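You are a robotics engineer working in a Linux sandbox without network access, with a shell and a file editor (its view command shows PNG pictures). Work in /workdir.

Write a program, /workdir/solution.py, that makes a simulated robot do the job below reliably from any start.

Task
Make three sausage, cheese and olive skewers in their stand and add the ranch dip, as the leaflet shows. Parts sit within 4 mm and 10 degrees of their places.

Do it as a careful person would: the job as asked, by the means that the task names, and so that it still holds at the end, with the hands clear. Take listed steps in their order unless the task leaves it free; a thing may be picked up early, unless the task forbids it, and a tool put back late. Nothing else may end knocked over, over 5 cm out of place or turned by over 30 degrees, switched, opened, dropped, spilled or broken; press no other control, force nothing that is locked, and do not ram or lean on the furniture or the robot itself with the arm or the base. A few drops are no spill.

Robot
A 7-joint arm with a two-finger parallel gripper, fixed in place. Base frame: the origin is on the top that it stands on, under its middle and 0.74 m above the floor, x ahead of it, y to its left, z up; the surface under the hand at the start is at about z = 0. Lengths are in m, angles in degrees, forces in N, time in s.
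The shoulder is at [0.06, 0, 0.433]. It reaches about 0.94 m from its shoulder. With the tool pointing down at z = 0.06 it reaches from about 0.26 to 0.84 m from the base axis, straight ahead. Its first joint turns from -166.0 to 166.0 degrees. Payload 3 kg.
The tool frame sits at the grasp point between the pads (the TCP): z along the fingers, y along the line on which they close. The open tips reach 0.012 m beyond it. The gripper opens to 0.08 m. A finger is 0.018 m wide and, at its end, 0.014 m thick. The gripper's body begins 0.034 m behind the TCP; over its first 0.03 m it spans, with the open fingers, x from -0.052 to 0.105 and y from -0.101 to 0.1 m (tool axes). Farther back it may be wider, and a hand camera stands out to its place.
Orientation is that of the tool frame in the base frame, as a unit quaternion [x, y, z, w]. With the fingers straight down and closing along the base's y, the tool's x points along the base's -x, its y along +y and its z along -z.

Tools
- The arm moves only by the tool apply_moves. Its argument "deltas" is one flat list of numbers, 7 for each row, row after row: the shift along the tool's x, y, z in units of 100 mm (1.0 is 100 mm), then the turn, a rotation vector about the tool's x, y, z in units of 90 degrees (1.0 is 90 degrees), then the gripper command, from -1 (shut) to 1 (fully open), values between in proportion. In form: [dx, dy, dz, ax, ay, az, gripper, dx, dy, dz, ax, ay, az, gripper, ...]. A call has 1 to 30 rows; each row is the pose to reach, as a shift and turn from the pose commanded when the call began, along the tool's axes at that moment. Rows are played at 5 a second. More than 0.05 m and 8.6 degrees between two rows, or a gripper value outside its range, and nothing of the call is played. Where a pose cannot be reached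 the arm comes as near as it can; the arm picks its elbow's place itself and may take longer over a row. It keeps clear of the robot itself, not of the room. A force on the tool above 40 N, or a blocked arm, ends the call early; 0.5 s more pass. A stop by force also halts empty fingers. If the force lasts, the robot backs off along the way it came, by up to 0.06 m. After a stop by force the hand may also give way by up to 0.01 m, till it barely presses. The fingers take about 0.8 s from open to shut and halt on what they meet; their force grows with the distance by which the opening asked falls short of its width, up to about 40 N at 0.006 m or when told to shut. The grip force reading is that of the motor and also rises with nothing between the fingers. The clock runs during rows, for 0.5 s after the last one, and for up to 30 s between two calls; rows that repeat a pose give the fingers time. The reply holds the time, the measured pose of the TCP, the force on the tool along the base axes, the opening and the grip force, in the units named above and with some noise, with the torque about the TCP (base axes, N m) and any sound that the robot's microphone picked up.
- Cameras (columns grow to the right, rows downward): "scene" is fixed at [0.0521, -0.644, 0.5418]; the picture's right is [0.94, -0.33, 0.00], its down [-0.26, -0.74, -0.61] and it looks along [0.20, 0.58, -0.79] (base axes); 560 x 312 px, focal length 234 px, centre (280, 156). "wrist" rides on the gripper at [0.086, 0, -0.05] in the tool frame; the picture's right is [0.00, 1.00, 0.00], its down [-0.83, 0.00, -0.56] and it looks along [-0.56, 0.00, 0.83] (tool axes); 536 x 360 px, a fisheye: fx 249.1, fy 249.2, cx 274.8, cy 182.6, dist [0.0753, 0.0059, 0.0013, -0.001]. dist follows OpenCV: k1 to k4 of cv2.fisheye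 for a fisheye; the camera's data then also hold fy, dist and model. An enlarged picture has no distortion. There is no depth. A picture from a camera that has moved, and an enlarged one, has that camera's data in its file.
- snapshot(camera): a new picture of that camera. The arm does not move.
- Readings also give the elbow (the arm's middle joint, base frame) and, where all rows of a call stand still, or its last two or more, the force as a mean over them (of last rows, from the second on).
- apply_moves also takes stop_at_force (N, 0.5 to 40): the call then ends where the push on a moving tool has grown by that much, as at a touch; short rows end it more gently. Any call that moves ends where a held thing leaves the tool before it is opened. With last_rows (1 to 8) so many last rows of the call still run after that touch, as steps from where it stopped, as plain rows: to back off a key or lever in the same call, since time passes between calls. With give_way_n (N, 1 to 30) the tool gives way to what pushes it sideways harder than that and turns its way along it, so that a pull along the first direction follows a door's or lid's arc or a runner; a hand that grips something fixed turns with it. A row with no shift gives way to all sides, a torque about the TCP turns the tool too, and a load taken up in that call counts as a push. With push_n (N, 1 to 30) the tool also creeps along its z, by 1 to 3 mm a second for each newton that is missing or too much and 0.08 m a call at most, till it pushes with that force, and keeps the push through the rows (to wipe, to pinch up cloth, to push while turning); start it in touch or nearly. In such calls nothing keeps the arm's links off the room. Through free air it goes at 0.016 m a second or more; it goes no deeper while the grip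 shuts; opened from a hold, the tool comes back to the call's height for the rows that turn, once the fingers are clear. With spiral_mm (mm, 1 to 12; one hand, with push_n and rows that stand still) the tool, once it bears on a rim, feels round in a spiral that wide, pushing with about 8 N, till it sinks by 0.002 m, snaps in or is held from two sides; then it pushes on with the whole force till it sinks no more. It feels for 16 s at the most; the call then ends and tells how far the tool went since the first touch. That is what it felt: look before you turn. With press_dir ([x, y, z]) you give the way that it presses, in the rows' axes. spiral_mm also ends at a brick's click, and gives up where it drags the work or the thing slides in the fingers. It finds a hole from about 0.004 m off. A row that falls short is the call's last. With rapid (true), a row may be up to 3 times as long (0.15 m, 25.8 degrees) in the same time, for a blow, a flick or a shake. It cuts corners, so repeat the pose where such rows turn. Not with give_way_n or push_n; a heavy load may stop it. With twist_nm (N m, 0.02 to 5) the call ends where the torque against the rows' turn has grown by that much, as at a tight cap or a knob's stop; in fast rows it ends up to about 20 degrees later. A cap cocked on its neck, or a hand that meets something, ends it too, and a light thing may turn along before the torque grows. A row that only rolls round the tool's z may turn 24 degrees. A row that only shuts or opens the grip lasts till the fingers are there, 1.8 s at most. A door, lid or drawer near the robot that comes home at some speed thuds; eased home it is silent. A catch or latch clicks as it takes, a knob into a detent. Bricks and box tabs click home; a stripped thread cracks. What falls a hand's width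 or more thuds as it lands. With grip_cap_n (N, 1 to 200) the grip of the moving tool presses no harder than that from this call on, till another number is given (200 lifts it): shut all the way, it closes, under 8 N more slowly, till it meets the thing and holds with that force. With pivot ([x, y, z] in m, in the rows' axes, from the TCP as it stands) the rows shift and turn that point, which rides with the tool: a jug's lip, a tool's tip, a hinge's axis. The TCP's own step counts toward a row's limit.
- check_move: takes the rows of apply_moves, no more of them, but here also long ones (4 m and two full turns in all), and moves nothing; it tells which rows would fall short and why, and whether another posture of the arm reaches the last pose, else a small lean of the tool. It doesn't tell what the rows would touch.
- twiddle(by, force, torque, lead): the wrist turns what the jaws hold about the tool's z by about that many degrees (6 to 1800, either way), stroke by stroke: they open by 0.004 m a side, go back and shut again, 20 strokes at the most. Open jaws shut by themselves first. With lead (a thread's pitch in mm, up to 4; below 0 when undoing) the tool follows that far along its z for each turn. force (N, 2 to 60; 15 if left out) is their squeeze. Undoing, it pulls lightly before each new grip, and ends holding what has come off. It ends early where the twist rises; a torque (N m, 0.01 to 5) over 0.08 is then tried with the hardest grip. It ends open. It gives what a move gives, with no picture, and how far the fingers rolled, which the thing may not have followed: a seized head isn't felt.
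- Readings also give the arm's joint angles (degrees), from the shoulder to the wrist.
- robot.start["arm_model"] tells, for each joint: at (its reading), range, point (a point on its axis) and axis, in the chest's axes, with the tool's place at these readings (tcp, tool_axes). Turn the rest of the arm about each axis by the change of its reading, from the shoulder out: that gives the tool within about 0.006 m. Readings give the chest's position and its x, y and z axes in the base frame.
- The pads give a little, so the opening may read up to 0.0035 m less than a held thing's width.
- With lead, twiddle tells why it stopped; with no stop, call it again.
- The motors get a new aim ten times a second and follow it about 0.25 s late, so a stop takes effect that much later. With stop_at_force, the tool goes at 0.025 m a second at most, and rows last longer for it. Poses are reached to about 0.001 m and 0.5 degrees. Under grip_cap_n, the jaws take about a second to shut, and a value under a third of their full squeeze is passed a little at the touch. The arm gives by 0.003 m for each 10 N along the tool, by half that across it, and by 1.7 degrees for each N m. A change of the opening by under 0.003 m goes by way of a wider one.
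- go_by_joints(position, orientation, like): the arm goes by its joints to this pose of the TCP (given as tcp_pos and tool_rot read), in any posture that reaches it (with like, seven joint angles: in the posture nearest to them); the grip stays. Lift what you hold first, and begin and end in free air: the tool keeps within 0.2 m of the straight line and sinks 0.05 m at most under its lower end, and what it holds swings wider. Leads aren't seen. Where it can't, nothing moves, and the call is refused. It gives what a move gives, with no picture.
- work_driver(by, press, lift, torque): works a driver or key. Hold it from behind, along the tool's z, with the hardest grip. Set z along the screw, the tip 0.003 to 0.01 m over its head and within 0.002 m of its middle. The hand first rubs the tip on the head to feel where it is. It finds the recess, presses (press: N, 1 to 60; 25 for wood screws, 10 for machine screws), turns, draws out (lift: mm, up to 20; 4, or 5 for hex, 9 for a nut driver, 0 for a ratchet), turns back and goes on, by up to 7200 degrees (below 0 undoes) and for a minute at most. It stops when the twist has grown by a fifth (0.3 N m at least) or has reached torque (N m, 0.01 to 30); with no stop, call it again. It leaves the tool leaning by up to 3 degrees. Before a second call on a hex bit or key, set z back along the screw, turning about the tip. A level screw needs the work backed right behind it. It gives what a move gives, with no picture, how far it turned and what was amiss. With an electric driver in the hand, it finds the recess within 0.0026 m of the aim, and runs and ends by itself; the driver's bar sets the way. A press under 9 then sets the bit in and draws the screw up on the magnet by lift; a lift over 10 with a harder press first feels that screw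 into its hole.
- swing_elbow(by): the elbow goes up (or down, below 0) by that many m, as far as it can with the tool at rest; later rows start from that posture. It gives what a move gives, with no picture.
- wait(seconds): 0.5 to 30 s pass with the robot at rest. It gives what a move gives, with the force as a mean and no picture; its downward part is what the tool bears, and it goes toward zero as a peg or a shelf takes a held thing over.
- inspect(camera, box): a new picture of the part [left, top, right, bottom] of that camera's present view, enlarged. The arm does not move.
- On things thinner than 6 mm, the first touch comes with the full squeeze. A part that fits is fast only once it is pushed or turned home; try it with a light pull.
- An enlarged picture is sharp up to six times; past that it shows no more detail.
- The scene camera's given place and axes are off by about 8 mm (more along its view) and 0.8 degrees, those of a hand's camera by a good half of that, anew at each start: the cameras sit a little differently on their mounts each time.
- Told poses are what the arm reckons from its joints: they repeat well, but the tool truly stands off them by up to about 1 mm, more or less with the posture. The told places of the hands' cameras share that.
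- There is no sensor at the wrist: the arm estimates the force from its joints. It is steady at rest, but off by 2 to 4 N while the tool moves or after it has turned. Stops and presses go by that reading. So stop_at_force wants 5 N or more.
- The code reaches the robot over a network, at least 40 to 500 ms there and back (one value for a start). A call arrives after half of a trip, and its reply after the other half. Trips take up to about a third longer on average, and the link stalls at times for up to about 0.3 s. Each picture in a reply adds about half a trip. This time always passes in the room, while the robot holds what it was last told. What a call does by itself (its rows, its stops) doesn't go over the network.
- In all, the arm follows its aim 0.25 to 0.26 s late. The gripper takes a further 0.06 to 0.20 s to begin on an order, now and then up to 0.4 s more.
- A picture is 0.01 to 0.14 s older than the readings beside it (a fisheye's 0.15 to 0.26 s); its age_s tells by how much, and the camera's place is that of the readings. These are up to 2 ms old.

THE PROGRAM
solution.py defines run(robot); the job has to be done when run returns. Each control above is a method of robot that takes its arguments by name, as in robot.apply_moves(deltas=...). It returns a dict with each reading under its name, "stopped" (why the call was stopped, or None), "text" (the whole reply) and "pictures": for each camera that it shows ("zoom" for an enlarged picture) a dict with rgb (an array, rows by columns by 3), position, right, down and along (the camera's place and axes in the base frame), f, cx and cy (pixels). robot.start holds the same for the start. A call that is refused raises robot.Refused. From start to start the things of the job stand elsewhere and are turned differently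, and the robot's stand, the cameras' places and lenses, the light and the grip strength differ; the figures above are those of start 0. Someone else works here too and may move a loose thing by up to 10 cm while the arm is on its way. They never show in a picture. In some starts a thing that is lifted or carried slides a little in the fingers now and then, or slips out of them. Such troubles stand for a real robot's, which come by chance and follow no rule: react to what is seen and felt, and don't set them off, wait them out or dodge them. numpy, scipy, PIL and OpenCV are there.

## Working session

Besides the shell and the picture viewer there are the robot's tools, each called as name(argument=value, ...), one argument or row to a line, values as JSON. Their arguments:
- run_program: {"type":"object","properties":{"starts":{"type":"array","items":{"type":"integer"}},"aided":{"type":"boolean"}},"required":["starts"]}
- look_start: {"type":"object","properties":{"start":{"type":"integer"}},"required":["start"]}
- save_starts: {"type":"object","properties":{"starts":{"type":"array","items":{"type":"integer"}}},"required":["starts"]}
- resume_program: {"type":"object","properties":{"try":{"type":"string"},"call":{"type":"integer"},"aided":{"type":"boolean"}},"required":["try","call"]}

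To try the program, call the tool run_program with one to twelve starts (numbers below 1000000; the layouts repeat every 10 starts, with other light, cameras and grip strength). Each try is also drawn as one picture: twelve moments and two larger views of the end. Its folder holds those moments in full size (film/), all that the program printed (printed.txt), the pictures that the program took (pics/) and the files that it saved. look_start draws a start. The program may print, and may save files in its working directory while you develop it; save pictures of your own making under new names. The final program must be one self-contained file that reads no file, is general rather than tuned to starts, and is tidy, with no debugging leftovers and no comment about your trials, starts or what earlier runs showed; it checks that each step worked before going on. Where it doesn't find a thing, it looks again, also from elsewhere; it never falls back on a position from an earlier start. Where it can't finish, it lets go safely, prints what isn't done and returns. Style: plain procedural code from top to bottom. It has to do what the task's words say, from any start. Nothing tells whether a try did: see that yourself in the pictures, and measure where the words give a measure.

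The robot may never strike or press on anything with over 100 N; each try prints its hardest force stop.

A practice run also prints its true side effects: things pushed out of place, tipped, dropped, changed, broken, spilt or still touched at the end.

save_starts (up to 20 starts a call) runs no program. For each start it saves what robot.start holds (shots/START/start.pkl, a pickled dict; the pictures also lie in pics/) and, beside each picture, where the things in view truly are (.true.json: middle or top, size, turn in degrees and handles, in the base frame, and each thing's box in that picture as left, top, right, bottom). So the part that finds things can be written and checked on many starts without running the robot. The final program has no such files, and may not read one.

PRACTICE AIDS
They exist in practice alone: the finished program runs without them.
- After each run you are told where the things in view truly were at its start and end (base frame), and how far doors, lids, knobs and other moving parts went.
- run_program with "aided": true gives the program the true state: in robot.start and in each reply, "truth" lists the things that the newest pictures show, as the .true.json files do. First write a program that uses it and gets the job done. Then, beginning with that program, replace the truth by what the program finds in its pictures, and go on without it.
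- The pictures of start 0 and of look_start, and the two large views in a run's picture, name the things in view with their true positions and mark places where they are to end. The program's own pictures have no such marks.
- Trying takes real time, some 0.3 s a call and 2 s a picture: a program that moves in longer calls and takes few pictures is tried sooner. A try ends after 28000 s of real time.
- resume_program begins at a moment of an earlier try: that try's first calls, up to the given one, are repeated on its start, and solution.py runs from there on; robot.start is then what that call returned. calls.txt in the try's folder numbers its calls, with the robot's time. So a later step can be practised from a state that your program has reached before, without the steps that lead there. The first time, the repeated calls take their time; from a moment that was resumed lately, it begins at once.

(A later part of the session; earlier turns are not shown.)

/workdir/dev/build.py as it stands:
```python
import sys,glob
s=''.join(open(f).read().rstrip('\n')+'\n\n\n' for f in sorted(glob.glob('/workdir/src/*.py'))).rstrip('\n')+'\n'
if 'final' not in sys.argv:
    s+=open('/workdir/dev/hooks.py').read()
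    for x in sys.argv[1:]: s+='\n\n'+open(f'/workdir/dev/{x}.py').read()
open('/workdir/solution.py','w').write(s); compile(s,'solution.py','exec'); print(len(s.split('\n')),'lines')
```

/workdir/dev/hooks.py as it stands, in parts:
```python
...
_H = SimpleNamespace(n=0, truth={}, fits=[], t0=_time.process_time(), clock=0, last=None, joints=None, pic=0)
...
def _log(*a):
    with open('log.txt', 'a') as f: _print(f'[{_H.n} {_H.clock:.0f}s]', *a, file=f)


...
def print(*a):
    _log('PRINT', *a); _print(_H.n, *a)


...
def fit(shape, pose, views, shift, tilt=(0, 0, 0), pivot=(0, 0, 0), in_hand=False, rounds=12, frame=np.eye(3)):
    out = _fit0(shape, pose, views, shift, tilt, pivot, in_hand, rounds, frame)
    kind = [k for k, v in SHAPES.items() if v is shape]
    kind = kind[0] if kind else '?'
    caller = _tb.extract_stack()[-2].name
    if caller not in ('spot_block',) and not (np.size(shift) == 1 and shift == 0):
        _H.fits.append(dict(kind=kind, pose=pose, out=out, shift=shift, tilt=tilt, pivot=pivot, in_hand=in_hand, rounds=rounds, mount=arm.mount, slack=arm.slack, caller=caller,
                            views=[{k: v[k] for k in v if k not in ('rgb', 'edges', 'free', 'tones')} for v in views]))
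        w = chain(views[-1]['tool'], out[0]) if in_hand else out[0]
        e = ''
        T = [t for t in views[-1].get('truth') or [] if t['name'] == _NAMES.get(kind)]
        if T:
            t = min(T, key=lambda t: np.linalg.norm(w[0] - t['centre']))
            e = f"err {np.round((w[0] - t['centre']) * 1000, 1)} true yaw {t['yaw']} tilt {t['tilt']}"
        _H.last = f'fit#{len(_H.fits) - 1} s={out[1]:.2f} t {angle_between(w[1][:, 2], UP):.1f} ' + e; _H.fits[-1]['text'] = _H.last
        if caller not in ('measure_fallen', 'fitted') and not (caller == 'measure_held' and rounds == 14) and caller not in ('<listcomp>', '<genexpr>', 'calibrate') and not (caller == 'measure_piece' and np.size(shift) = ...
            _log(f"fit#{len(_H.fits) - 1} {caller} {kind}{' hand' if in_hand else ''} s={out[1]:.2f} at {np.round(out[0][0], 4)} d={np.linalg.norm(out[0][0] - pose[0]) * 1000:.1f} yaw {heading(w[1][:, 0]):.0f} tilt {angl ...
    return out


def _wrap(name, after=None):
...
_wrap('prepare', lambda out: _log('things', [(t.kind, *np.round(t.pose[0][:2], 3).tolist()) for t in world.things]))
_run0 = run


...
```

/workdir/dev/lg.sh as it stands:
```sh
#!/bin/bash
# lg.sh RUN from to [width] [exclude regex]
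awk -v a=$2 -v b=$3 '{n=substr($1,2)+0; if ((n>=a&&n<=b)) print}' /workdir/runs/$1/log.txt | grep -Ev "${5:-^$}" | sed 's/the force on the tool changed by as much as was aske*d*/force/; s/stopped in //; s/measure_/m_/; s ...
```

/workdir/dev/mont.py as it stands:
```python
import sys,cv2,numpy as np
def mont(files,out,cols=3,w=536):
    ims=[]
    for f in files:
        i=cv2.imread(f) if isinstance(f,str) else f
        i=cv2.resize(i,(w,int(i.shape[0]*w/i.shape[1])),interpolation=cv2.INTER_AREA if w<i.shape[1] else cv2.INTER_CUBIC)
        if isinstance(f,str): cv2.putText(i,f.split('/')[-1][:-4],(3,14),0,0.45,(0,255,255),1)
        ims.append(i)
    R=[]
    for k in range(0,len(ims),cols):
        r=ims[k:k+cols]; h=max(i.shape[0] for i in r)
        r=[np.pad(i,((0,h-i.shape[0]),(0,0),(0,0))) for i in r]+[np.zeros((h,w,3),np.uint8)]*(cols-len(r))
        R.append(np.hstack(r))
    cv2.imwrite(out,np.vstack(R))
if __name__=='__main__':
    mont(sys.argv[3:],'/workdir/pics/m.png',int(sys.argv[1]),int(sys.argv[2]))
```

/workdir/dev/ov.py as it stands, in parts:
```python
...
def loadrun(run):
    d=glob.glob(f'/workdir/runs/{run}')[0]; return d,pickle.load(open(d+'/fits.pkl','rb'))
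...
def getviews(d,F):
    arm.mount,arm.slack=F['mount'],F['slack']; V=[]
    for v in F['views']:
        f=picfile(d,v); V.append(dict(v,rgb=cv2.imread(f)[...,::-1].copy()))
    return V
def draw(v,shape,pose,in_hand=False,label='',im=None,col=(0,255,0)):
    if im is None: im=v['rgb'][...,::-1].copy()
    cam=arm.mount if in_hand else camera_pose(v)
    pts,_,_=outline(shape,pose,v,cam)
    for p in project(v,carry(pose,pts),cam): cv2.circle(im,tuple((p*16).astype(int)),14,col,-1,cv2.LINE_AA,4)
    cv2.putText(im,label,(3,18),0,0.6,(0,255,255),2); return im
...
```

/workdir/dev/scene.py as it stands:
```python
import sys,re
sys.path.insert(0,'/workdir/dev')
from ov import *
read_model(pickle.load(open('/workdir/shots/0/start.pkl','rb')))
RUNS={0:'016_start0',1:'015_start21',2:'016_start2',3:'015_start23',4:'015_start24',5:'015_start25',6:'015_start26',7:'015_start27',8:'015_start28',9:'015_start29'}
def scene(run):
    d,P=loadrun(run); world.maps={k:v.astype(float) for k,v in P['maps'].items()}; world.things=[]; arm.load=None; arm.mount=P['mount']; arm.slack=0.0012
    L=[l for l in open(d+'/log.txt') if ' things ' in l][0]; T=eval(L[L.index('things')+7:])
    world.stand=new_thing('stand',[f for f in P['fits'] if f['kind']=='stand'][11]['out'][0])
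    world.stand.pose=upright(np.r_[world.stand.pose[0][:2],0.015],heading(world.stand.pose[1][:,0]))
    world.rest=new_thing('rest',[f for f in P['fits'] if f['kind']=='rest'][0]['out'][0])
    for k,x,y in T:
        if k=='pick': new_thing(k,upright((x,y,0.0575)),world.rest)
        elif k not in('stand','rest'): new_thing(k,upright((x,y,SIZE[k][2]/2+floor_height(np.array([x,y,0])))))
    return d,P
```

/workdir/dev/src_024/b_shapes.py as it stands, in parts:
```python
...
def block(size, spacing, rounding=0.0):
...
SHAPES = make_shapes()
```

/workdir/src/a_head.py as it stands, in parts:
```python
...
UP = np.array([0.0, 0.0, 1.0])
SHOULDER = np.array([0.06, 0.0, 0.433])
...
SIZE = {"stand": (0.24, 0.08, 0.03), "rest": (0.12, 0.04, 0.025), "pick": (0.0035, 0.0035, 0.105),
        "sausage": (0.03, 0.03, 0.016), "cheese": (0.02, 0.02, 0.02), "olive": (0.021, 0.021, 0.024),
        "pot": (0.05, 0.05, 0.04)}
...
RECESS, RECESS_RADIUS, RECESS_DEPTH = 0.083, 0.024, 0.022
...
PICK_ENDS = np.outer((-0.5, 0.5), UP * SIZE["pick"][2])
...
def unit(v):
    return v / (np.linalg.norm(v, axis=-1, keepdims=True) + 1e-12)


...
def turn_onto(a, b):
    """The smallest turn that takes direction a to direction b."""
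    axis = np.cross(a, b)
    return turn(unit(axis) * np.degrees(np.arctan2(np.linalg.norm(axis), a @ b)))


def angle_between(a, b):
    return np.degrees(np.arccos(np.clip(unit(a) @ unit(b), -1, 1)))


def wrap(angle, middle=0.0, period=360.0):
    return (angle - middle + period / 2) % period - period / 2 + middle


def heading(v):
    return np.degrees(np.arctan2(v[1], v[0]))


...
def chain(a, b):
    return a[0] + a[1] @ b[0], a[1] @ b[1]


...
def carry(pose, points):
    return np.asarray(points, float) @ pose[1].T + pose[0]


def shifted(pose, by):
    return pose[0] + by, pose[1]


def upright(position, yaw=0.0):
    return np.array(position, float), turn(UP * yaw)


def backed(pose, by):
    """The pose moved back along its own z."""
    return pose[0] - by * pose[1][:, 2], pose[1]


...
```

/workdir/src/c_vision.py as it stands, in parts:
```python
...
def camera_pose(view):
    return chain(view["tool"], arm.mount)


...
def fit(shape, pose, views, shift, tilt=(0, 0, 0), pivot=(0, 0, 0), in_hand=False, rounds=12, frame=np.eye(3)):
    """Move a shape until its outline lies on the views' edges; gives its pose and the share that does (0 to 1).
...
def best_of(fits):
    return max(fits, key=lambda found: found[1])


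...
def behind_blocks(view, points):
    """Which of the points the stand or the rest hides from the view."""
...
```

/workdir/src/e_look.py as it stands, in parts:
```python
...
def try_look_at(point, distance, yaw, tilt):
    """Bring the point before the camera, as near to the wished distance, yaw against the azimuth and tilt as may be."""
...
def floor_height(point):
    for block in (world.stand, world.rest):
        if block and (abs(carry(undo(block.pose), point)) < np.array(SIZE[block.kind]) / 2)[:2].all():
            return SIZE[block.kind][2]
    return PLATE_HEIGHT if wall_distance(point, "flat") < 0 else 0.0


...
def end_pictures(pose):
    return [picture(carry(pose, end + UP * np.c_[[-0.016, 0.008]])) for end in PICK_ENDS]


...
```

```bash
cd /workdir; dev/lg.sh 027_start45 58 160 200 "BY JOINTS|spot_fallen" ; echo; dev/lg.sh 027_start48 58 390 170 "BY JOINTS|spot_fallen|m_block|settle|HELD|stop: row [0-9]*: force|fit_pick|m_opening|OVER"
```

```text
60 LET GO pick [ 0.3774 -0.3222 0.0528] tcp z 0.0845
61 INJECTED WALL DROP
61 PRINT Trouble: injected.
75 SPOT FALLEN [[0.374, -0.297, 0.008], [0.374, -0.311, 0.022]]
93 FALLEN None fit#34 s=0.18 t 97.5 err [-1.8 -1.7 8.3] tilt 90 | fit#36 s=0.22 t 82.7 err [-1.3 0.7 8.7] true yaw 1.0 tilt 90
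105 FALLEN None fit#48 s=0.14 t 80.0 err [ 0.5 -31.9 19.2] tilt 90 | fit#58 s=0.13 t 100.5 err [ 0.6 -32. 19.5] true yaw 1.0 tilt 90
117 SPOT FALLEN []
132 SPOT FALLEN [[0.367, -0.267, 0.024], [0.333, -0.169, 0.019], [0.338, -0.165, 0.033]]
155 cpu 93 joints [16.0, 33.9, -57.3, 154.3, -59.6, -13.8, -66.8]

60 LET GO pick [ 0.3709 -0.2863 0.0535] tcp z 0.0872
61 INJECTED WALL DROP
61 PRINT Trouble: injected.
75 SPOT FALLEN [[0.368, -0.317, 0.003]]
91 FALLEN (array([ 0.3695, -0.3297, 0.0018]), 90) fit#29 s=0.38 t 91.2 err [-0.5 -0.7 0.2] tilt 90 | fit#41 s=0.30 t 89.0 err [-0.4 -0.8 -0. ] true yaw -2.0 tilt 90
91 FALLEN GRASPS [ 0.369 -0.33 0.002] axis [-0.03 -1. -0. ] 0 []
103 fit#43 m_block stand s=0.67 at [ 0.2922 -0.3213 0.015 ] d=0.9 t 0.0 err [-0.8 -1.3 0. ] tilt 0
103 MAKE ROOM True False
103 PRINT Trouble: there was no room to grasp the pick.
116 SPOT FALLEN [[0.369, -0.33, 0.0], [0.371, -0.328, 0.016]]
124 FALLEN (array([ 0.3691, -0.3294, 0.0018]), 90) fit#51 s=0.47 t 89.7 err [-0.9 -0.4 -1.7] tilt 90 | fit#59 s=0.39 t 89.6 err [-0.5 -0. -2.8] true yaw -2.0 tilt 90
124 FALLEN GRASPS [ 0.369 -0.329 0.002] axis [-0.03 -1. 0. ] 40 [[-91.597, 0.0, -0.045], [-91.597, 12.0, -0.06]]
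127 fit#63 m_again pick s=0.55 at [ 0.3704 -0.3288 0.0018] d=1.4 t 90.0 err [ 0.4 0.2 -0.2] tilt 90
130 stop: row 8: force [0.3708, -0.3145, 0.0123] F [0.3, 0.5, 1.2] gap 0.0129
135 TOOK pick [-45.302, 0.442, 0.056, -46.317, 0.237, -0.409] [-39.4, 35.8, -2.4, 140.5, 17.3, 4.4, 32.9] 0.0024
140 LET GO pick [ 0.2435 -0.4271 0.0266] tcp z 0.03
141 SET DOWN [-70.024, 0.453, 0.097, 69.996, -28.378, -0.111]
154 SPOT FALLEN [[0.242, -0.427, 0.024], [0.249, -0.424, 0.046]]
164 FALLEN (array([ 0.2424, -0.4268, 0.0273]), 61) fit#81 s=0.25 t 118.9 err [-0.8 -0.8 -1.6] tilt 61 | fit#91 s=0.53 t 60.9 err [-0.6 -0.8 -1.5] true yaw 54.0 tilt 61
164 FALLEN GRASPS [ 0.242 -0.427 0.027] axis [0.87 0. 0.49] 40 [[0.306, 35.0, 0.002], [0.306, 25.0, 0.002]]
167 fit#95 m_again pick s=0.54 at [ 0.243 -0.4267 0.0273] d=0.6 t 60.9 err [ 0. -0.7 0.3] tilt 61
174 TOOK pick [-63.424, 0.477, 0.09, 63.677, 34.804, -0.041] [-25.7, 41.9, -28.2, 123.6, -12.5, 41.5, -40.5] 0.003
177 fit#108 m_block stand s=0.59 at [ 0.2922 -0.3218 0.015 ] d=0.6 t 0.0 err [-0.8 -1.8 0. ] tilt 0
178 fit#109 m_opening socket s=0.80 at [ 0.2919 -0.237 0.03 ] d=0.3 t 0.0 
183 stop: row 6: force [0.2905, -0.2369, 0.1188] F [1.2, 1.0, 0.8] gap 0.003
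184 stop: row 2: force [0.2906, -0.2373, 0.1187] F [-0.5, 0.3, -0.2] gap 0.003
190 stop: row 7: force [0.2908, -0.238, 0.1185] F [0.4, 0.0, 0.3] gap 0.003
191 stop: row 4: force [0.2914, -0.2368, 0.118] F [0.9, 0.1, -0.1] gap 0.003
193 LET GO pick [ 0.292 -0.2366 0.0595] tcp z 0.0964
199 fit#127 m_block rest s=0.66 at [ 0.1752 -0.2986 0.0125] d=0.2 t 0.0 err [ 0.2 -0.6 -0.5] tilt 0
200 GRASPS pick [ 0.173 -0.299 0.057] 40 [[273.885, 10.0, 0.0, 0.0], [288.885, 10.0, 0.0, 0.0]]
203 fit#132 m_again tip s=0.60 at [ 0.1736 -0.2989 0.0575] d=0.4 t 2.2 err [-0.4 -0.9 -0.5] tilt 2
209 TOOK pick [-68.87, 0.32, 0.136, -17.395, 10.144, 0.087] [-57.4, 11.6, -8.7, 161.7, 18.4, 17.1, 2.0] 0.003
212 fit#140 m_block stand s=0.57 at [ 0.2919 -0.3208 0.015 ] d=1.2 t 0.0 err [-0.1 -0.8 0. ] tilt 0
213 fit#141 m_opening socket s=0.78 at [ 0.2919 -0.2908 0.03 ] d=0.2 t 0.0 
219 stop: row 22: force [0.2926, -0.291, 0.0939] F [-1.3, -0.6, 1.2] gap 0.003
221 LET GO pick [ 0.2913 -0.2904 0.0597] tcp z 0.0927
226 fit#151 m_block rest s=0.71 at [ 0.1752 -0.2985 0.0125] d=0.1 t 0.0 err [ 0.2 -0.5 -0.5] tilt 0
227 GRASPS pick [ 0.171 -0.259 0.057] 40 [[318.885, 10.0, 0.0, 0.0], [303.885, 10.0, 0.0, 0.0]]
230 fit#156 m_again tip s=0.54 at [ 0.1701 -0.258 0.0575] d=0.7 t 2.0 err [-0.9 -0. -0.5] tilt 2
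236 TOOK pick [-66.662, 0.28, 0.136, 25.657, 10.232, -0.152] [-48.7, 8.5, -16.9, 169.1, -9.3, 12.2, -15.4] 0.003
240 LET GO pick [ 0.1519 -0.3354 0.0534] tcp z 0.0865
241 INJECTED WALL DROP
241 PRINT Trouble: injected.
255 SPOT FALLEN [[0.144, -0.295, 0.0]]
269 FALLEN (array([ 0.145 , -0.2964, 0.0018]), 90) fit#169 s=0.36 t 90.4 err [ 0. -1.4 -2.4] tilt 90 | fit#179 s=0.32 t 89.2 err [-0.1 -1.5 -2. ] true yaw -173.0 tilt 90
269 FALLEN GRASPS [ 0.145 -0.296 0.002] axis [-0.11 0.99 -0. ] 0 []
278 fit#182 m_block rest s=0.73 at [ 0.2013 -0.2973 0.0125] d=0.7 t 0.0 err [-0.7 -1.3 -0.5] tilt 0
278 MAKE ROOM True True
278 PRINT Trouble: there was no room to grasp the pick.
291 SPOT FALLEN [[0.144, -0.295, 0.001], [0.142, -0.303, 0.015]]
299 FALLEN (array([ 0.145 , -0.2961, 0.0018]), 90) fit#191 s=0.36 t 89.1 err [ 0. -1.3 -2.1] tilt 90 | fit#199 s=0.43 t 90.7 err [-0. -1.1 -2.8] true yaw -173.0 tilt 90
299 FALLEN GRASPS [ 0.145 -0.296 0.002] axis [-0.11 0.99 -0. ] 40 [[96.459, 0.0, 0.002], [96.459, 0.0, -0.045]]
303 fit#203 m_again pick s=0.62 at [ 0.1458 -0.2963 0.0018] d=0.8 t 90.0 err [ 0.8 -1.3 -0.2] tilt 90
307 stop: row 1: the force on the tool passed its limit at 40 N (the [0.1417, -0.2639, 0.0123] F [-1.2, -1.2, -0.8] gap 0.0108
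311 TOOK pick [-72.81, 0.276, 0.057, 169.134, 0.085, -0.076] [-75.7, 33.0, 4.0, 166.8, 6.0, -20.0, -174.5] 0.0021
316 LET GO pick [ 0.2441 -0.426 0.0269] tcp z 0.0511
317 SET DOWN [-64.915, 0.469, 0.119, 65.331, -28.018, 0.25]
329 SPOT FALLEN [[0.241, -0.426, 0.024], [0.238, -0.424, 0.037]]
338 FALLEN (array([ 0.2398, -0.426 , 0.0264]), 62) fit#222 s=0.44 t 62.0 err [-1.2 -1. -1.3] tilt 62 | fit#232 s=0.25 t 118.1 err [-1.2 -1.1 -1.4] true yaw 72.0 tilt 62
338 FALLEN GRASPS [ 0.24 -0.426 0.026] axis [0.88 0. 0.47] 40 [[0.246, 25.0, 0.002], [0.246, 35.0, 0.002]]
341 fit#235 m_again pick s=0.50 at [ 0.2408 -0.426 0.0264] d=1.0 t 62.0 err [-0.2 -1. 0.4] tilt 62
348 TOOK pick [-63.694, 0.475, 0.089, 64.104, 24.959, -0.261] [-27.0, 39.1, -28.8, 129.2, -4.1, 30.7, -49.0] 0.0027
351 fit#248 m_block stand s=0.48 at [ 0.2909 -0.3226 0.015 ] d=2.2 t 0.0 err [-1.1 -1.6 0. ] tilt 0
352 fit#249 m_opening socket s=0.79 at [ 0.2909 -0.3475 0.03 ] d=0.2 t 0.0 
357 stop: row 7: force [0.2891, -0.3486, 0.1192] F [-0.3, 0.4, 0.1] gap 0.0027
358 stop: row 4: force [0.2891, -0.3486, 0.1192] F [0.0, -0.3, 0.5] gap 0.0027
364 stop: row 7: force [0.2888, -0.3481, 0.1193] F [-0.2, -0.6, 1.2] gap 0.0027
365 stop: row 4: force [0.2888, -0.3484, 0.1193] F [-0.2, -0.1, 0.2] gap 0.0027
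371 stop: row 7: force [0.2877, -0.3486, 0.1193] F [-0.6, -0.6, 0.0] gap 0.0027
372 stop: row 4: force [0.2877, -0.3489, 0.1193] F [-1.1, -0.1, 0.0] gap 0.0027
381 stop: row 20: force [0.29, -0.3479, 0.0973] F [1.2, 0.6, -0.1] gap 0.0027
382 stop: row 4: force [0.2899, -0.3479, 0.0973] F [0.2, -0.5, 0.6] gap 0.0027
383 LET GO pick [ 0.2921 -0.3474 0.0605] tcp z 0.0973
386 PRINT The three skewers and the dip are in the stand.
386 cpu 226 joints [-90.8, 6.6, 22.2, 142.1, 39.9, 56.4, -143.5]
```

```bash
cd /workdir; python3 - <<'E'
import sys; sys.path.insert(0,'dev'); from ed import *
block('src/e_look.py','def on_floor(pose):','def find_fallen','''def levelled(pose):
    axis = pose[1][:, 2]
    return pose[0], turn_onto(axis, unit(axis * (1, 1, 0))) @ pose[1]


def on_floor(pose, within):
    """The pose of a fallen pick, levelled if it nearly is, with its lower end on what is under it if that is within this."""
    if abs(pose[1][2, 2]) < 0.06:
        pose, low = levelled(pose), pose[0]
    else:
        low = min(carry(pose, PICK_ENDS), key=lambda end: end[2])
    sunk = floor_height(low) + SIZE["pick"][0] / 2 - low[2]
    return shifted(pose, UP * sunk) if abs(sunk) < within else pose


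def fit_fallen(pose, views):
    """Fit a fallen pick as it seemed to be and as lying flat, then tell its point from its foot."""
    starts = [(pose, (0.0015, 0.0015, 0)), (on_floor(levelled(pose), 0.015), (0.003, 0.003, 0))]
    pose, _ = best_of(fit(SHAPES["pick"], start, views, shift, (1.5, 1.5, 0), rounds=16, frame=start[1]) for start, shift in starts)
    return best_of(fit(SHAPES["ends"], backed(turned, by), views, (0.0004, 0.0004, 0.003), (0.4, 0.4, 0), frame=turned[1])
                   for turned in (pose, upended(pose)) for by in np.arange(-0.021, 0.022, 0.006))


def measure_fallen(pose):
    """Measure a lying or leaning pick from the sides on which its ends show; gives its pose or None."""
    views = []
    for side, tilt in ((90, 10), (-90, 10), (90, 30), (0, 20), (180, 20)):
        if len(views) < 4 and try_look_at(pose[0], 0.19, wrap(heading(pose[1][:, 2]) + side - heading(pose[0] - SHOULDER), 45), tilt):
            views += [view for view, end in zip(end_pictures(pose), carry(pose, PICK_ENDS)) if not behind_blocks(view, end)]
    pose, support = fit_fallen(pose, views) if len(views) > 1 else (pose, 0.0)
    return on_floor(pose, 0.005) if support > 0.26 else None


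''')
E
cat > dev/t26.py <<'E'
from scene import *
for run in sys.argv[1:]:
    d,P=scene(run); out=[]
    for k,F in enumerate(P['fits']):
        if F['caller']=='measure_fallen' and F['kind']=='pick' and F['views']:
            V=getviews(d,F); T=[t for v in F['views'] for t in v.get('truth') or [] if t['name']=='steel pick' and t['tilt']>20]
            pose,s=fit_fallen(F['pose'],V)
            print(run,k,len(V),round(s,2),np.round((pose[0]-T[0]['centre'])*1000,1) if T else None,round(angle_between(pose[1][:,2],UP)),flush=True)
            if not out: out=[draw(v,SHAPES['pick'],pose) for v in V]
    if run==sys.argv[1]: mont(out,'/workdir/pics/m.png',5,300)
E
cd dev; python3 t26.py 027_start45 027_start48 023_start40
```

```text
027_start45 27 4 0.43 [ 1.1  0.4 -0.7] 90
027_start45 44 4 0.16 [  3.9 -57.6  15. ] 90
027_start48 26 4 0.29 [-2.6  0.  -1.6] 90
027_start48 46 4 0.47 [-0.9 -0.3 -1.7] 90
027_start48 78 4 0.53 [-0.6 -0.8 -1.5] 61
027_start48 165 5 0.36 [ 0.  -1.4 -2.3] 90
027_start48 186 4 0.43 [-0.  -1.1 -2.8] 91
027_start48 218 4 0.44 [-1.2 -1.  -1.3] 62
023_start40 32 4 0.45 [ 0.   0.3 -1.6] 90
023_start40 63 4 0.48 [ 0.1  1.3 -0.8] 61
```

```bash
cd /workdir; python3 - <<'E'
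import sys; sys.path.insert(0,'dev'); from ed import *
sub('dev/hooks.py',
("    if caller not in ('spot_block',) and","    if views and caller not in ('spot_block',) and"),
("if caller not in ('measure_fallen', 'fitted')","if caller not in ('measure_fallen', 'fitted', 'spot_fallen')"),
("_run0 = run\n","_wrap('fit_seated', lambda out, k, p: _log('SEATED', k, out is not None, max(_H.fits[-(4 if k == 'cheese' else 1):], key=lambda f: f['out'][1])['text']))\n_run0 = run\n"))
E
python3 dev/build.py x_edge
```

```text
2000 lines
```

run_program(
  starts=[56,57],
  aided=true,
)

```text
start 56: the program ran to its end; ended at 1546 s after 936 calls; force stops 0; side effects: none; picture: runs/028_start56/film.png
truly, at the start (base frame, m): skewer stand middle [0.237, 0.26, 0.015], turned -178.0 degrees; sausage slice middle [0.047, 0.26, 0.015], turned 67.0 degrees; cheese cube middle [0.233, 0.029, 0.01], turned 1.0 degrees; green olive middle [0.505, 0.371, 0.012], turned -115.0 degrees; steel pick middle [0.249, 0.156, 0.058], turned 8.0 degrees; sausage slice middle [0.304, 0.438, 0.008], turned -40.0 degrees; cheese cube middle [0.224, 0.366, 0.01], turned -78.0 degrees; green olive middle [0.286, 0.376, 0.012], turned 171.0 degrees; steel pick middle [0.289, 0.161, 0.058], turned 8.0 degrees; sausage slice middle [0.161, 0.391, 0.008], turned 20.0 degrees; cheese cube middle [-0.043, 0.434, 0.01], turned 5.0 degrees; green olive middle [0.503, 0.269, 0.012], turned 106.0 degrees; steel pick middle [0.328, 0.167, 0.058], turned 8.0 degrees; ranch pot middle [0.316, 0.04, 0.02], turned -69.0 degrees; brass thumb screw middle [-0.125, 0.395, 0.024], turned -180.0 degrees; skewer leaflet middle [0.22, 0.584, 0.133], turned 0.0 degrees
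truly, at the end (base frame, m): skewer stand middle [0.239, 0.261, 0.015], turned -178.0 degrees; sausage slice middle [0.214, 0.26, 0.038], turned 67.0 degrees; cheese cube middle [0.271, 0.263, 0.056], turned 2.0 degrees; green olive middle [0.215, 0.259, 0.078], turned -112.0 degrees; steel pick middle [0.215, 0.26, 0.061], turned 90.0 degrees; sausage slice middle [0.27, 0.263, 0.038], turned -66.0 degrees; cheese cube middle [0.215, 0.261, 0.056], turned 93.0 degrees; green olive middle [0.327, 0.264, 0.078], turned -118.0 degrees; steel pick middle [0.271, 0.263, 0.061], turned 127.0 degrees; sausage slice middle [0.325, 0.264, 0.038], turned 124.0 degrees; cheese cube middle [0.325, 0.263, 0.056], turned 2.0 degrees; green olive middle [0.272, 0.264, 0.078], turned -172.0 degrees; steel pick middle [0.326, 0.264, 0.061], turned 78.0 degrees; ranch pot middle [0.386, 0.042, 0.02], turned -18.0 degrees; long tasting plate middle [0.016, 0.269, 0.004], turned -16.0 degrees; pin cap middle [-0.101, 0.226, 0.016], turned -90.0 degrees
211 Trouble: injected.
260 Trouble: injected.
334 Trouble: the cheese is not where it was.
355 Trouble: injected.
384 Trouble: the cheese left the fingers.
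457 Trouble: injected.
466 Trouble: the cheese is not where it was.
577 Trouble: injected.
625 Trouble: injected.
707 Trouble: there is no room to put the pot in its place.
717 Trouble: the pot did not go into the recess.
727 Trouble: the pot did not go into the recess.
736 Trouble: the pot did not go into the recess.
769 Trouble: the pot did not go into the recess.
779 Trouble: the pot did not go into the recess.
788 Trouble: the pot did not go into the recess.
800 Trouble: the pot did not go into the recess.
832 Trouble: the pot did not go into the recess.
842 Trouble: the pot did not go into the recess.
854 Trouble: the pot did not go into the recess.
863 Trouble: the pot did not go into the recess.
886 Trouble: the pot left the fingers.
935 Trouble: there is no place to look from.
936 Not in place: pot.

start 57: the program ran to its end; ended at 1121 s after 641 calls; force stops 0; side effects: none; picture: runs/028_start57/film.png
truly, at the start (base frame, m): skewer stand middle [0.325, -0.27, 0.015], turned -90.0 degrees; sausage slice middle [0.415, -0.176, 0.008], turned -153.0 degrees; cheese cube middle [0.408, -0.372, 0.01], turned 152.0 degrees; green olive middle [0.416, -0.586, 0.012], turned 40.0 degrees; steel pick middle [0.173, -0.252, 0.058], turned -93.0 degrees; cheese cube middle [0.407, -0.247, 0.01], turned 135.0 degrees; green olive middle [0.136, -0.198, 0.012], turned 112.0 degrees; steel pick middle [0.171, -0.292, 0.058], turned -93.0 degrees; sausage slice middle [0.245, -0.306, 0.008], turned -125.0 degrees; cheese cube middle [0.23, -0.179, 0.01], turned -153.0 degrees; steel pick middle [0.169, -0.332, 0.058], turned -93.0 degrees; ranch pot middle [0.18, -0.413, 0.02], turned 53.0 degrees; skewer leaflet middle [0.584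, -0.27, 0.133], turned -90.0 degrees; narrow tasting plate middle [0.34, -0.462, 0.004], turned -90.0 degrees; pick rest middle [0.173, -0.292, 0.013], turned -93.0 degrees; long tasting plate middle [0.305, -0.055, 0.004], turned -90.0 degrees
truly, at the end (base frame, m): skewer stand middle [0.325, -0.27, 0.015], turned -90.0 degrees; sausage slice middle [0.325, -0.24, 0.038], turned -67.0 degrees; cheese cube middle [0.326, -0.294, 0.056], turned 91.0 degrees; green olive middle [0.325, -0.293, 0.078], turned 8.0 degrees; steel pick middle [0.325, -0.294, 0.061], turned -92.0 degrees; sausage slice middle [0.324, -0.185, 0.038], turned 120.0 degrees; cheese cube middle [0.325, -0.184, 0.056], turned -90.0 degrees; green olive middle [0.324, -0.184, 0.078], turned 45.0 degrees; steel pick middle [0.325, -0.24, 0.061], turned -60.0 degrees; sausage slice middle [0.326, -0.295, 0.038], turned -152.0 degrees; cheese cube middle [0.325, -0.239, 0.056], turned 90.0 degrees; green olive middle [0.324, -0.239, 0.078], turned 111.0 degrees; steel pick middle [0.324, -0.184, 0.061], turned -31.0 degrees; ranch pot middle [0.325, -0.353, 0.028], turned 83.0 degrees; pick rest middle [0.172, -0.292, 0.013], turned -93.0 degrees; long tasting plate middle [0.305, -0.055, 0.004], turned -90.0 degrees
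139 Trouble: the sausage is not where it was.
158 Trouble: injected.
207 Trouble: injected.
289 Trouble: injected.
396 Trouble: injected.
478 Trouble: injected.
546 Trouble: injected.
641 The three skewers and the dip are in the stand.
```

```bash
cd /workdir; dev/lg.sh 028_start56 686 770 185 "BY JOINTS"; dev/lg.sh 028_start56 800 835 185 "BY JOINTS" | head -24;  dev/lg.sh 028_start56 880 940 185 "BY JOINTS" | head -20
```

```text
686 LET GO olive [0.215 0.2602 0.0782] tcp z 0.0832
688 SEATED olive True fit#474 s=0.69 t 0.2 err [ 0.3 1.1 -0.9] tilt 0
699 fit#476 m_piece pot s=0.67 at [0.3172 0.0408 0.0195] d=0.0 t 0.0 err [ 1.2 0.8 -0.5] tilt 0
699 GRASPS pot [0.317 0.041 0.02 ] 40 [[150.0, -10.0, 0.0, 0.0], [135.0, -10.0, 0.0, 0.0]]
702 fit#477 m_again pot s=0.47 at [0.3172 0.0407 0.0195] d=0.0 t 0.0 err [ 1.2 0.7 -0.5] tilt 0
702 fit#478 m_again pot s=0.56 at [0.3179 0.0396 0.0195] d=1.3 t 0.0 err [ 1.9 -0.4 -0.5] tilt 0
707 fit#481 m_held pot hand s=0.51 at [-0.0018 0.0012 0.022 ] d=2.7 t 0.6 err [-0.6 1.3 -1.9] tilt 0
707 TOOK pot [7.753, 0.266, 0.081, 142.109, -10.102, -0.013] [-25.6, 26.9, 12.3, 161.9, -61.5, 3.1, -102.5] 0.049
707 PRINT Trouble: there is no room to put the pot in its place.
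712 fit#482 m_block stand s=0.58 at [0.2413 0.2627 0.015 ] d=1.6 t 0.0 err [2.3 1.7 0. ] tilt 0
712 OVER [0.083 0. ] [69.086, 0.281, 0.097, 143.227, -9.647, 0.312] [46.4, 20.1, 14.2, 166.8, -12.7, 2.5, -139.4]
713 fit#483 m_opening recess s=0.78 at [0.1583 0.2598 0.03 ] d=0.0 t 0.0 
714 fit#486 m_held pot hand s=0.50 at [-0.0018 0.0007 0.022 ] d=0.0 t 0.2 err [-0.6 0.3 -2. ] tilt 1
715 settle miss [-0.4 0. 0.8]
716 stop: row 6: force [0.162, 0.2632, 0.0694] F [-0.4, -0.8, 0.5] gap 0.049
717 stop: row 3: force [0.1619, 0.2631, 0.0694] F [-0.6, 1.2, -0.8] gap 0.049
717 PRINT Trouble: the pot did not go into the recess.
722 fit#487 m_block stand s=0.55 at [0.2416 0.2626 0.015 ] d=0.4 t 0.0 err [2.6 1.6 0. ] tilt 0
722 OVER [0.083 0. ] [68.755, 0.283, 0.096, 143.285, -9.689, 0.082] [57.2, 19.8, 13.5, 165.6, 24.9, 3.1, -166.9]
723 fit#488 m_opening recess s=0.79 at [0.1585 0.2597 0.03 ] d=0.2 t 0.0 
724 fit#491 m_held pot hand s=0.49 at [-0.0015 0.0007 0.0219] d=0.0 t 1.2 err [-1. 0.4 -2.2] tilt 1
725 settle miss [-0. -0.1 0.2]
726 stop: row 5: force [0.1624, 0.2637, 0.0694] F [-0.4, 3.6, -1.5] gap 0.049
727 stop: row 3: force [0.1624, 0.2636, 0.0694] F [0.4, -0.4, 0.6] gap 0.049
727 PRINT Trouble: the pot did not go into the recess.
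731 fit#492 m_block stand s=0.59 at [0.2413 0.2625 0.015 ] d=0.2 t 0.0 err [2.3 1.5 0. ] tilt 0
731 OVER [0.083 0. ] [68.71, 0.283, 0.096, 143.51, -10.763, 0.475] [57.1, 19.6, 12.7, 165.2, 22.3, 4.9, -165.1]
732 fit#493 m_opening recess s=0.77 at [0.1584 0.2596 0.03 ] d=0.0 t 0.0 
733 fit#496 m_held pot hand s=0.50 at [-0.0011 0.0008 0.0217] d=0.0 t 1.3 err [-0.7 -0.1 -2.1] tilt 2
734 settle miss [ 0.5 0.1 -0.3]
735 stop: row 5: force [0.1629, 0.2635, 0.0692] F [2.4, -2.2, 3.3] gap 0.049
736 stop: row 3: force [0.1629, 0.2634, 0.0692] F [-0.5, 0.0, -1.2] gap 0.049
736 PRINT Trouble: the pot did not go into the recess.
743 LET GO pot [0.4978 0.0382 0.0202] tcp z 0.0414
744 SET DOWN [4.346, 0.433, 0.111, 30.585, -9.948, -0.122]
749 fit#498 m_piece pot s=0.66 at [0.4949 0.0363 0.0198] d=0.0 t 0.0 err [ 0.9 1.3 -0.2] tilt 0
749 GRASPS pot [0.495 0.036 0.02 ] 40 [[45.0, -10.0, 0.0, 0.0], [30.0, -10.0, 0.0, 0.0]]
752 fit#499 m_again pot s=0.60 at [0.4952 0.0362 0.0192] d=0.7 t 0.0 err [ 1.2 1.2 -0.8] tilt 0
752 fit#500 m_again pot s=0.59 at [0.4951 0.0361 0.0192] d=0.1 t 0.0 err [ 1.1 1.1 -0.8] tilt 0
757 fit#503 m_held pot hand s=0.56 at [0.0009 0.0007 0.0205] d=0.1 t 0.5 err [ 2.3 1.7 -0.9] tilt 0
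757 TOOK pot [4.088, 0.431, 0.081, 40.758, -9.823, 0.043] [-13.0, 32.5, 15.5, 148.3, 11.1, -7.1, -56.2] 0.0487
761 fit#504 m_block stand s=0.62 at [0.241 0.2624 0.015 ] d=0.3 t 0.0 err [2. 1.4 0. ] tilt 0
761 OVER [0.083 0. ] [69.113, 0.279, 0.095, 142.923, -9.438, 0.035] [31.6, 23.7, 18.6, 163.0, -52.9, 5.7, -109.7]
762 fit#505 m_opening recess s=0.80 at [0.1582 0.2594 0.03 ] d=0.2 t 0.0 
763 fit#508 m_held pot hand s=0.50 at [0.001 0.0009 0.0204] d=0.0 t 0.2 err [-0.6 -0.4 -1.4] tilt 0
767 settle miss [-0.4 0.5 0.3]
768 stop: row 5: force [0.1601, 0.2615, 0.0681] F [-1.2, -1.6, 0.6] gap 0.0487
769 stop: row 4: force [0.1601, 0.2614, 0.0679] F [0.5, 1.0, -0.9] gap 0.0487
769 PRINT Trouble: the pot did not go into the recess.
800 stop: row 3: force [0.1603, 0.2617, 0.0681] F [1.4, -0.6, -0.9] gap 0.0487
800 PRINT Trouble: the pot did not go into the recess.
807 LET GO pot [0.498 0.0393 0.0204] tcp z 0.0402
808 SET DOWN [4.551, 0.434, 0.109, 30.575, -14.977, 0.083]
813 fit#525 m_piece pot s=0.66 at [0.4969 0.0375 0.0195] d=0.0 t 0.0 err [ 0.9 1.5 -0.5] tilt 0
813 GRASPS pot [0.497 0.037 0.02 ] 40 [[30.0, -10.0, 0.0, 0.0], [45.0, -10.0, 0.0, 0.0]]
816 fit#526 m_again pot s=0.59 at [0.4971 0.0374 0.0193] d=0.3 t 0.0 err [ 1.1 1.4 -0.7] tilt 0
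816 fit#527 m_again pot s=0.57 at [0.4972 0.0372 0.0193] d=0.2 t 0.0 err [ 1.2 1.2 -0.7] tilt 0
821 fit#530 m_held pot hand s=0.57 at [0.0005 0.0008 0.0207] d=0.0 t 0.5 err [ 2.2 2.3 -1. ] tilt 0
821 TOOK pot [4.457, 0.431, 0.081, 25.78, -9.71, -0.128] [-8.3, 33.0, 16.3, 147.4, 30.3, -9.5, -55.7] 0.049
825 fit#531 m_block stand s=0.60 at [0.2414 0.2624 0.015 ] d=0.2 t 0.0 err [2.4 1.4 0. ] tilt 0
825 OVER [ 0.083 -0. ] [68.929, 0.281, 0.096, 142.982, -9.268, -0.144] [38.7, 22.0, 14.6, 164.7, -39.2, 3.2, -119.9]
826 fit#532 m_opening recess s=0.79 at [0.1583 0.2595 0.03 ] d=0.2 t 0.0 
827 fit#535 m_held pot hand s=0.51 at [0. 0.0003 0.0215] d=0.1 t 0.8 err [-1.2 -0.2 -1.8] tilt 0
830 settle miss [-0.1 0.2 -0.4]
831 stop: row 6: force [0.1614, 0.2615, 0.0691] F [0.9, 0.6, 0.2] gap 0.0484
832 stop: row 3: force [0.1613, 0.2613, 0.0686] F [-0.6, -2.2, -0.1] gap 0.0484
832 PRINT Trouble: the pot did not go into the recess.
884 fit#557 m_held pot hand s=0.58 at [0.001 0.0007 0.0202] d=0.1 t 0.8 err [ 2. 2.3 -1.3] tilt 1
884 TOOK pot [4.345, 0.432, 0.082, 40.637, -9.89, -0.119] [-11.8, 32.8, 18.7, 146.7, 32.0, -6.8, -73.6] 0.049
886 stop: row 10: the held thing left the tool; the commanded pose is [0.4548, 0.1031, 0.1648] F [1.2, -1.1, -0.3] gap 0.0132
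886 heard: thud
886 PRINT Trouble: the pot left the fingers.
920 check: would fall short: row 20, 21, 22, 23, 24 (row 20: the arm would meet the robot's body; short by 0.009 m and 1.0 degrees; another posture of the arm reaches the [72.2, -4.1, 2
935 PRINT Trouble: there is no place to look from.
936 PRINT Not in place: pot.
936 cpu 311 joints [60.5, -13.0, 26.6, 160.7, 23.9, 60.0, 13.7]
```

```bash
cd /workdir; python3 dev/ov.py 028_start56 4 380 482 483 486 505 508 532 535 477; grep -h "OVER \[0.083\|OVER \[ 0.083\|LET GO pot\|recess s" runs/0{15_start26,16_start6,21_start36,19_start36}/log.txt | cut -c1-160; dev/lg.sh 021_start36 420 480 170 | tail -14
```

```text
[467 910s] OVER [0.083  0.0001] [69.312, 0.274, 0.096, 142.088, -9.23, -0.213] [48.4, 20.1, 14.5, 168.2, -3.7, 0.2, -145.3]
[468 910s] fit#312 measure_opening recess s=0.75 at [0.1538 0.256  0.0289] d=0.7 yaw -177 tilt 0.0 
[474 922s] LET GO pot [0.1533 0.2562 0.0276] tcp z 0.0478
[415 768s] OVER [0.083 0.   ] [69.577, 0.277, 0.094, 142.73, -9.867, 0.248] [43.6, 21.3, 13.6, 166.2, -25.5, 2.4, -129.9]
[416 768s] fit#266 measure_opening recess s=0.79 at [0.1537 0.258  0.03  ] d=0.0 yaw -178 tilt 0.0 
[422 782s] LET GO pot [0.1535 0.2573 0.0274] tcp z 0.0475
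420 stop: row 16: force [0.1548, 0.2592, 0.0475] F [0.6, 0.4, -2.0] gap 0.0489
422 LET GO pot [0.1535 0.2573 0.0274] tcp z 0.0475
424 fit#270 fit_seated pot s=0.49 at [0.154 0.2594 0.0282] d=1.4 t 0.5 err [0. 0.4 0.2] tilt 0
425 BY JOINTS [ 56. 17. 16. 168. 26. 4. -167.] [58.1, 16.7, 14.8, 167.3, 29.7, 4.5, -169.3] [0.155 0.259 0.107]
428 fit#271 m_block stand s=0.50 at [0.2366 0.2613 0.015 ] d=0.1 t 0.0 err [-0.4 0.3 0. ] tilt 0
429 fit#272 fit_seated olive s=0.66 at [0.3221 0.2636 0.0772] d=1.4 t 0.4 err [ 0.1 0.6 -0.8] tilt 0
430 fit#273 fit_seated olive s=0.60 at [0.2689 0.2636 0.0774] d=2.7 t 0.4 err [-0.1 0.6 -0.6] tilt 0
431 fit#274 fit_seated olive s=0.55 at [0.2132 0.2604 0.0774] d=1.7 t 0.4 err [ 0.2 0.4 -0.6] tilt 0
432 fit#275 fit_seated pot s=0.38 at [0.1545 0.2586 0.0277] d=1.1 t 0.2 err [ 0.5 -0.4 -0.3] tilt 0
433 PRINT The three skewers and the dip are in the stand.
433 cpu 148 joints [51.6, -9.2, -0.1, 161.3, 0.0, 28.2, -154.7]
```

View /workdir/pics/m.png

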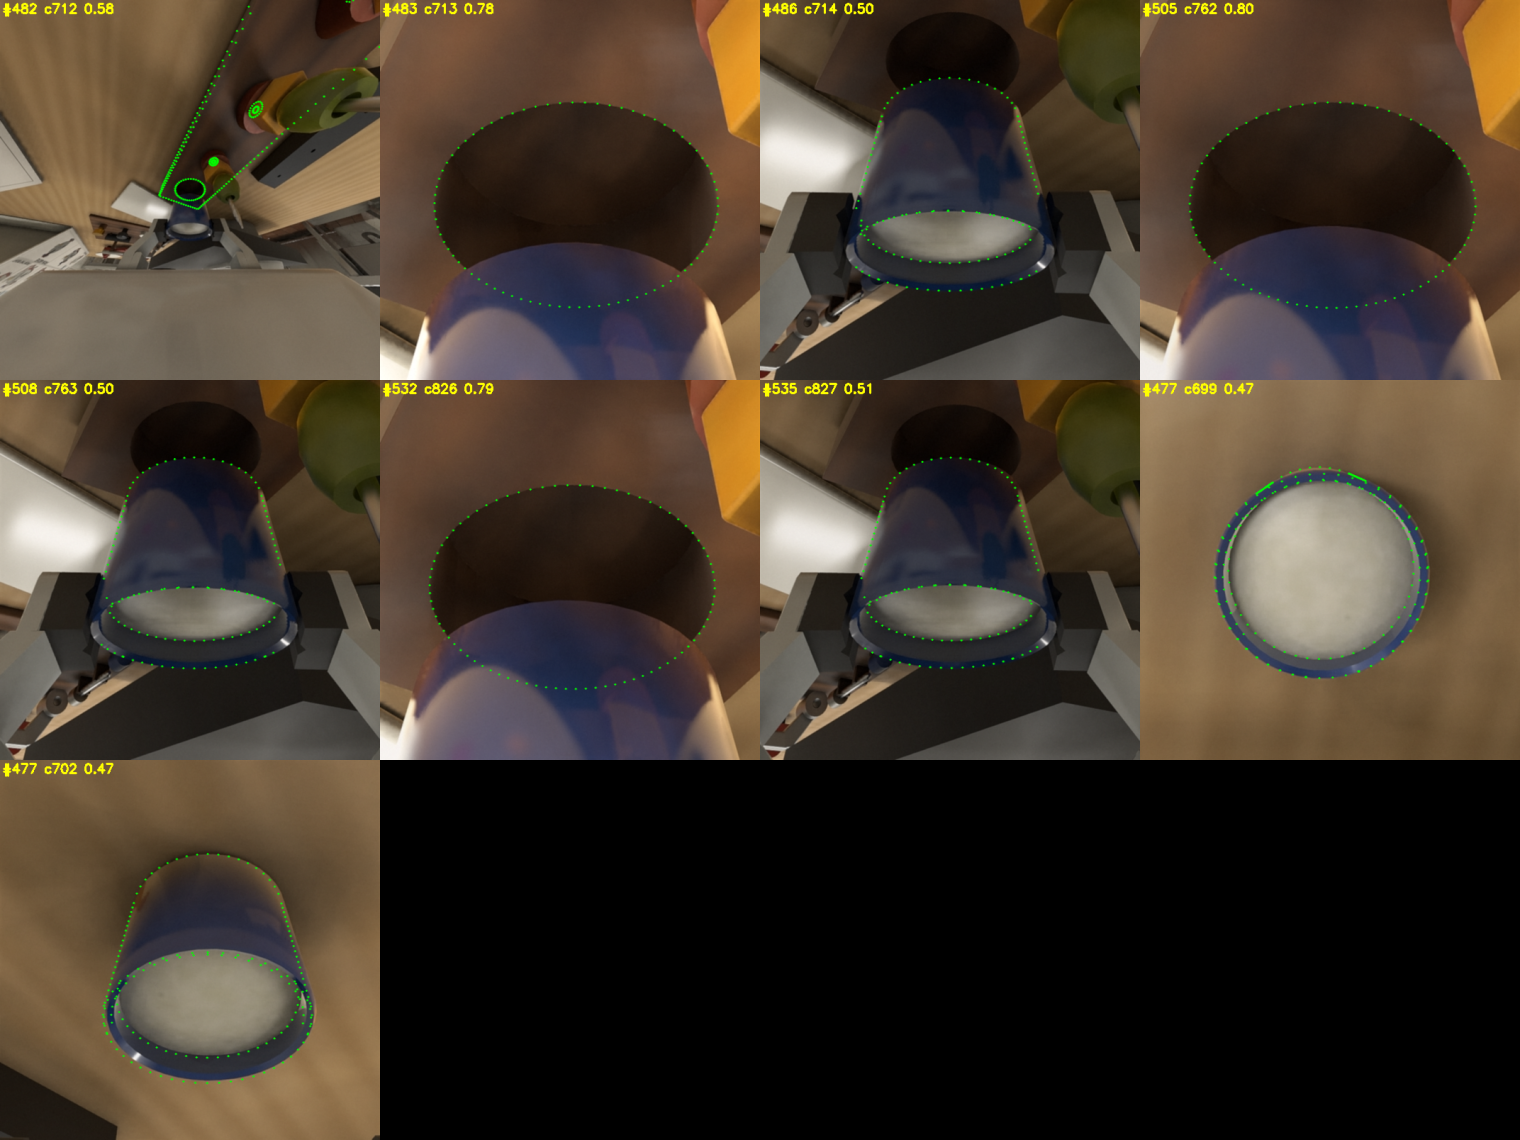

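```bash
cd /workdir/dev; grep -h calibrated ../runs/02[678]*/log.txt; cat > t27.py <<'E'
from scene import *
import os
rows=[]
for dd in sorted(glob.glob('/workdir/runs/0[12][0-9]_*')):
    run=dd.split('/')[-1]
    if int(run[:3])<19 or not os.path.exists(dd+'/fits.pkl'): continue
    d,P=loadrun(run); n=0
    for k,F in enumerate(P['fits']):
        if F['kind']=='recess' and n<2:
            G=[g for g in P['fits'][k:k+5] if g['kind']=='pot' and g['in_hand']]
            S=[t for t in F['views'][0].get('truth') or [] if t['name']=='skewer stand'] or [t for t in P['fits'][k-1]['views'][0].get('truth') or [] if t['name']=='skewer stand']
            if not G or not S: continue
            g=G[-1]; T=[t for t in g['views'][0]['truth'] if t['name']=='ranch pot']
            if not T: continue
            n+=1
            V=getviews(d,F); true=carry(upright(S[0]['centre'],S[0]['yaw']),(RECESS,0,0.015))
            ep=chain(g['views'][0]['tool'],g['out'][0])[0]-T[0]['centre']
            fwd=unit(camera_pose(V[0])[1][:,2]*(1,1,0)); R=np.array([fwd,np.cross(UP,fwd),UP])
            free=fit(SHAPES['recess'],F['out'][0],V,(0.0015,0.0015,0.002),rounds=16)
            a,b=R@(F['out'][0][0]-true-ep)*1000,R@(free[0][0]-true-ep)*1000
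            rows.append(np.r_[a,b]); print(run,'pot',np.round(R@ep*1000,1),'fixed',a.round(1),round(F['out'][1],2),'free',b.round(1),round(free[1],2),flush=True)
print(np.mean(rows,0).round(2),np.std(rows,0).round(2))
E
python3 t27.py
```

```text
[42 83s] calibrated True [-4.8 -0.1  5.9] [-0.38 -0.75  0.48]
[41 80s] calibrated True [-3.1 -0.3 -0.5] [-0.34 -0.12 -0.09]
[41 73s] calibrated True [-1.4 -5.7  0.8] [-0.57 -0.1   0.67]
[41 80s] calibrated True [-4.1 -0.7  7.5] [0.26 0.05 0.39]
[42 81s] calibrated True [ 2.7  1.3 -2.5] [ 0.13 -0.01 -0.08]
[41 79s] calibrated True [-3.7 -3.5  3.6] [ 0.   -0.08  0.18]
019_start30 pot [ 0.6  1.3 -1.5] fixed [-2.4 -0.5  1.5] 0.78 free [-2.4 -0.4  1.4] 0.52
019_start31 pot [-1.   0.5 -0.5] fixed [0.1 0.1 0.5] 0.77 free [0.  0.1 0.6] 0.42
019_start35 pot [-0.4  0.9 -0.1] fixed [-0.2 -0.2  0.1] 0.78 free [-0.4 -0.2  0.5] 0.54
019_start39 pot [ 1.3 -0.3 -2.1] fixed [-2.9 -0.2  2.1] 0.75 free [-2.7 -0.2  1.8] 0.53
021_start33 pot [ 1.5  1.  -0.8] fixed [-1.4  0.1  0.8] 0.79 free [-1.6  0.1  1.3] 0.45
021_start34 pot [-0.7  1.6 -1.3] fixed [ 0.  -0.1  1.3] 0.77 free [-0.1 -0.2  1.5] 0.45
021_start36 pot [ 1.6  0.2 -0.7] fixed [-1.8 -1.1  0.7] 0.79 free [-1.9 -1.1  0.9] 0.52
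021_start37 pot [ 1.1  2.6 -1.3] fixed [-1.3 -0.3  1.3] 0.76 free [-1.3 -0.4  1.4] 0.42
021_start38 pot [-1.1 -2.3 -0.8] fixed [-0.4  0.   0.8] 0.77 free [-0.7  0.   1.7] 0.44
022_start32 pot [ 0.7 -0.8 -0.5] fixed [-0.3 -0.5  0.5] 0.74 free [-0.5 -0.5  1. ] 0.45
022_start42 pot [ 0.1 -1.3 -0.6] fixed [-1.  -0.3  0.6] 0.79 free [-1.2 -0.3  1.1] 0.46
023_start40 pot [ 1.8  1.1 -0.9] fixed [-2.7 -0.1  0.9] 0.77 free [-2.9 -0.1  1.1] 0.5
023_start41 pot [-0.1  0.1 -0.2] fixed [-1.   0.6  0.2] 0.72 free [-1.2  0.6  0.7] 0.44
023_start44 pot [ 1.4 -0.2 -1.1] fixed [-2.2 -0.3  1.1] 0.77 free [-2.4 -0.3  1.6] 0.46
023_start47 pot [ 0.9 -1.6 -0.6] fixed [-1.1  0.7  0.6] 0.79 free [-1.1  0.7  0.6] 0.46
028_start56 pot [ 0.3 -0.6 -2. ] fixed [-3.1  0.4  2. ] 0.78 free [-2.8  0.3  1.5] 0.54
028_start56 pot [ 0.7 -0.8 -2.2] fixed [-3.6  0.8  2.2] 0.79 free [-3.1  0.7  1.6] 0.51
028_start57 pot [ 0.4 -1.7 -0.9] fixed [-0.8  0.8  0.9] 0.79 free [-0.8  0.8  0.9] 0.46
[-1.46 -0.01  1.01 -1.5  -0.02  1.18] [1.11 0.49 0.6  0.98 0.48 0.4 ]
```

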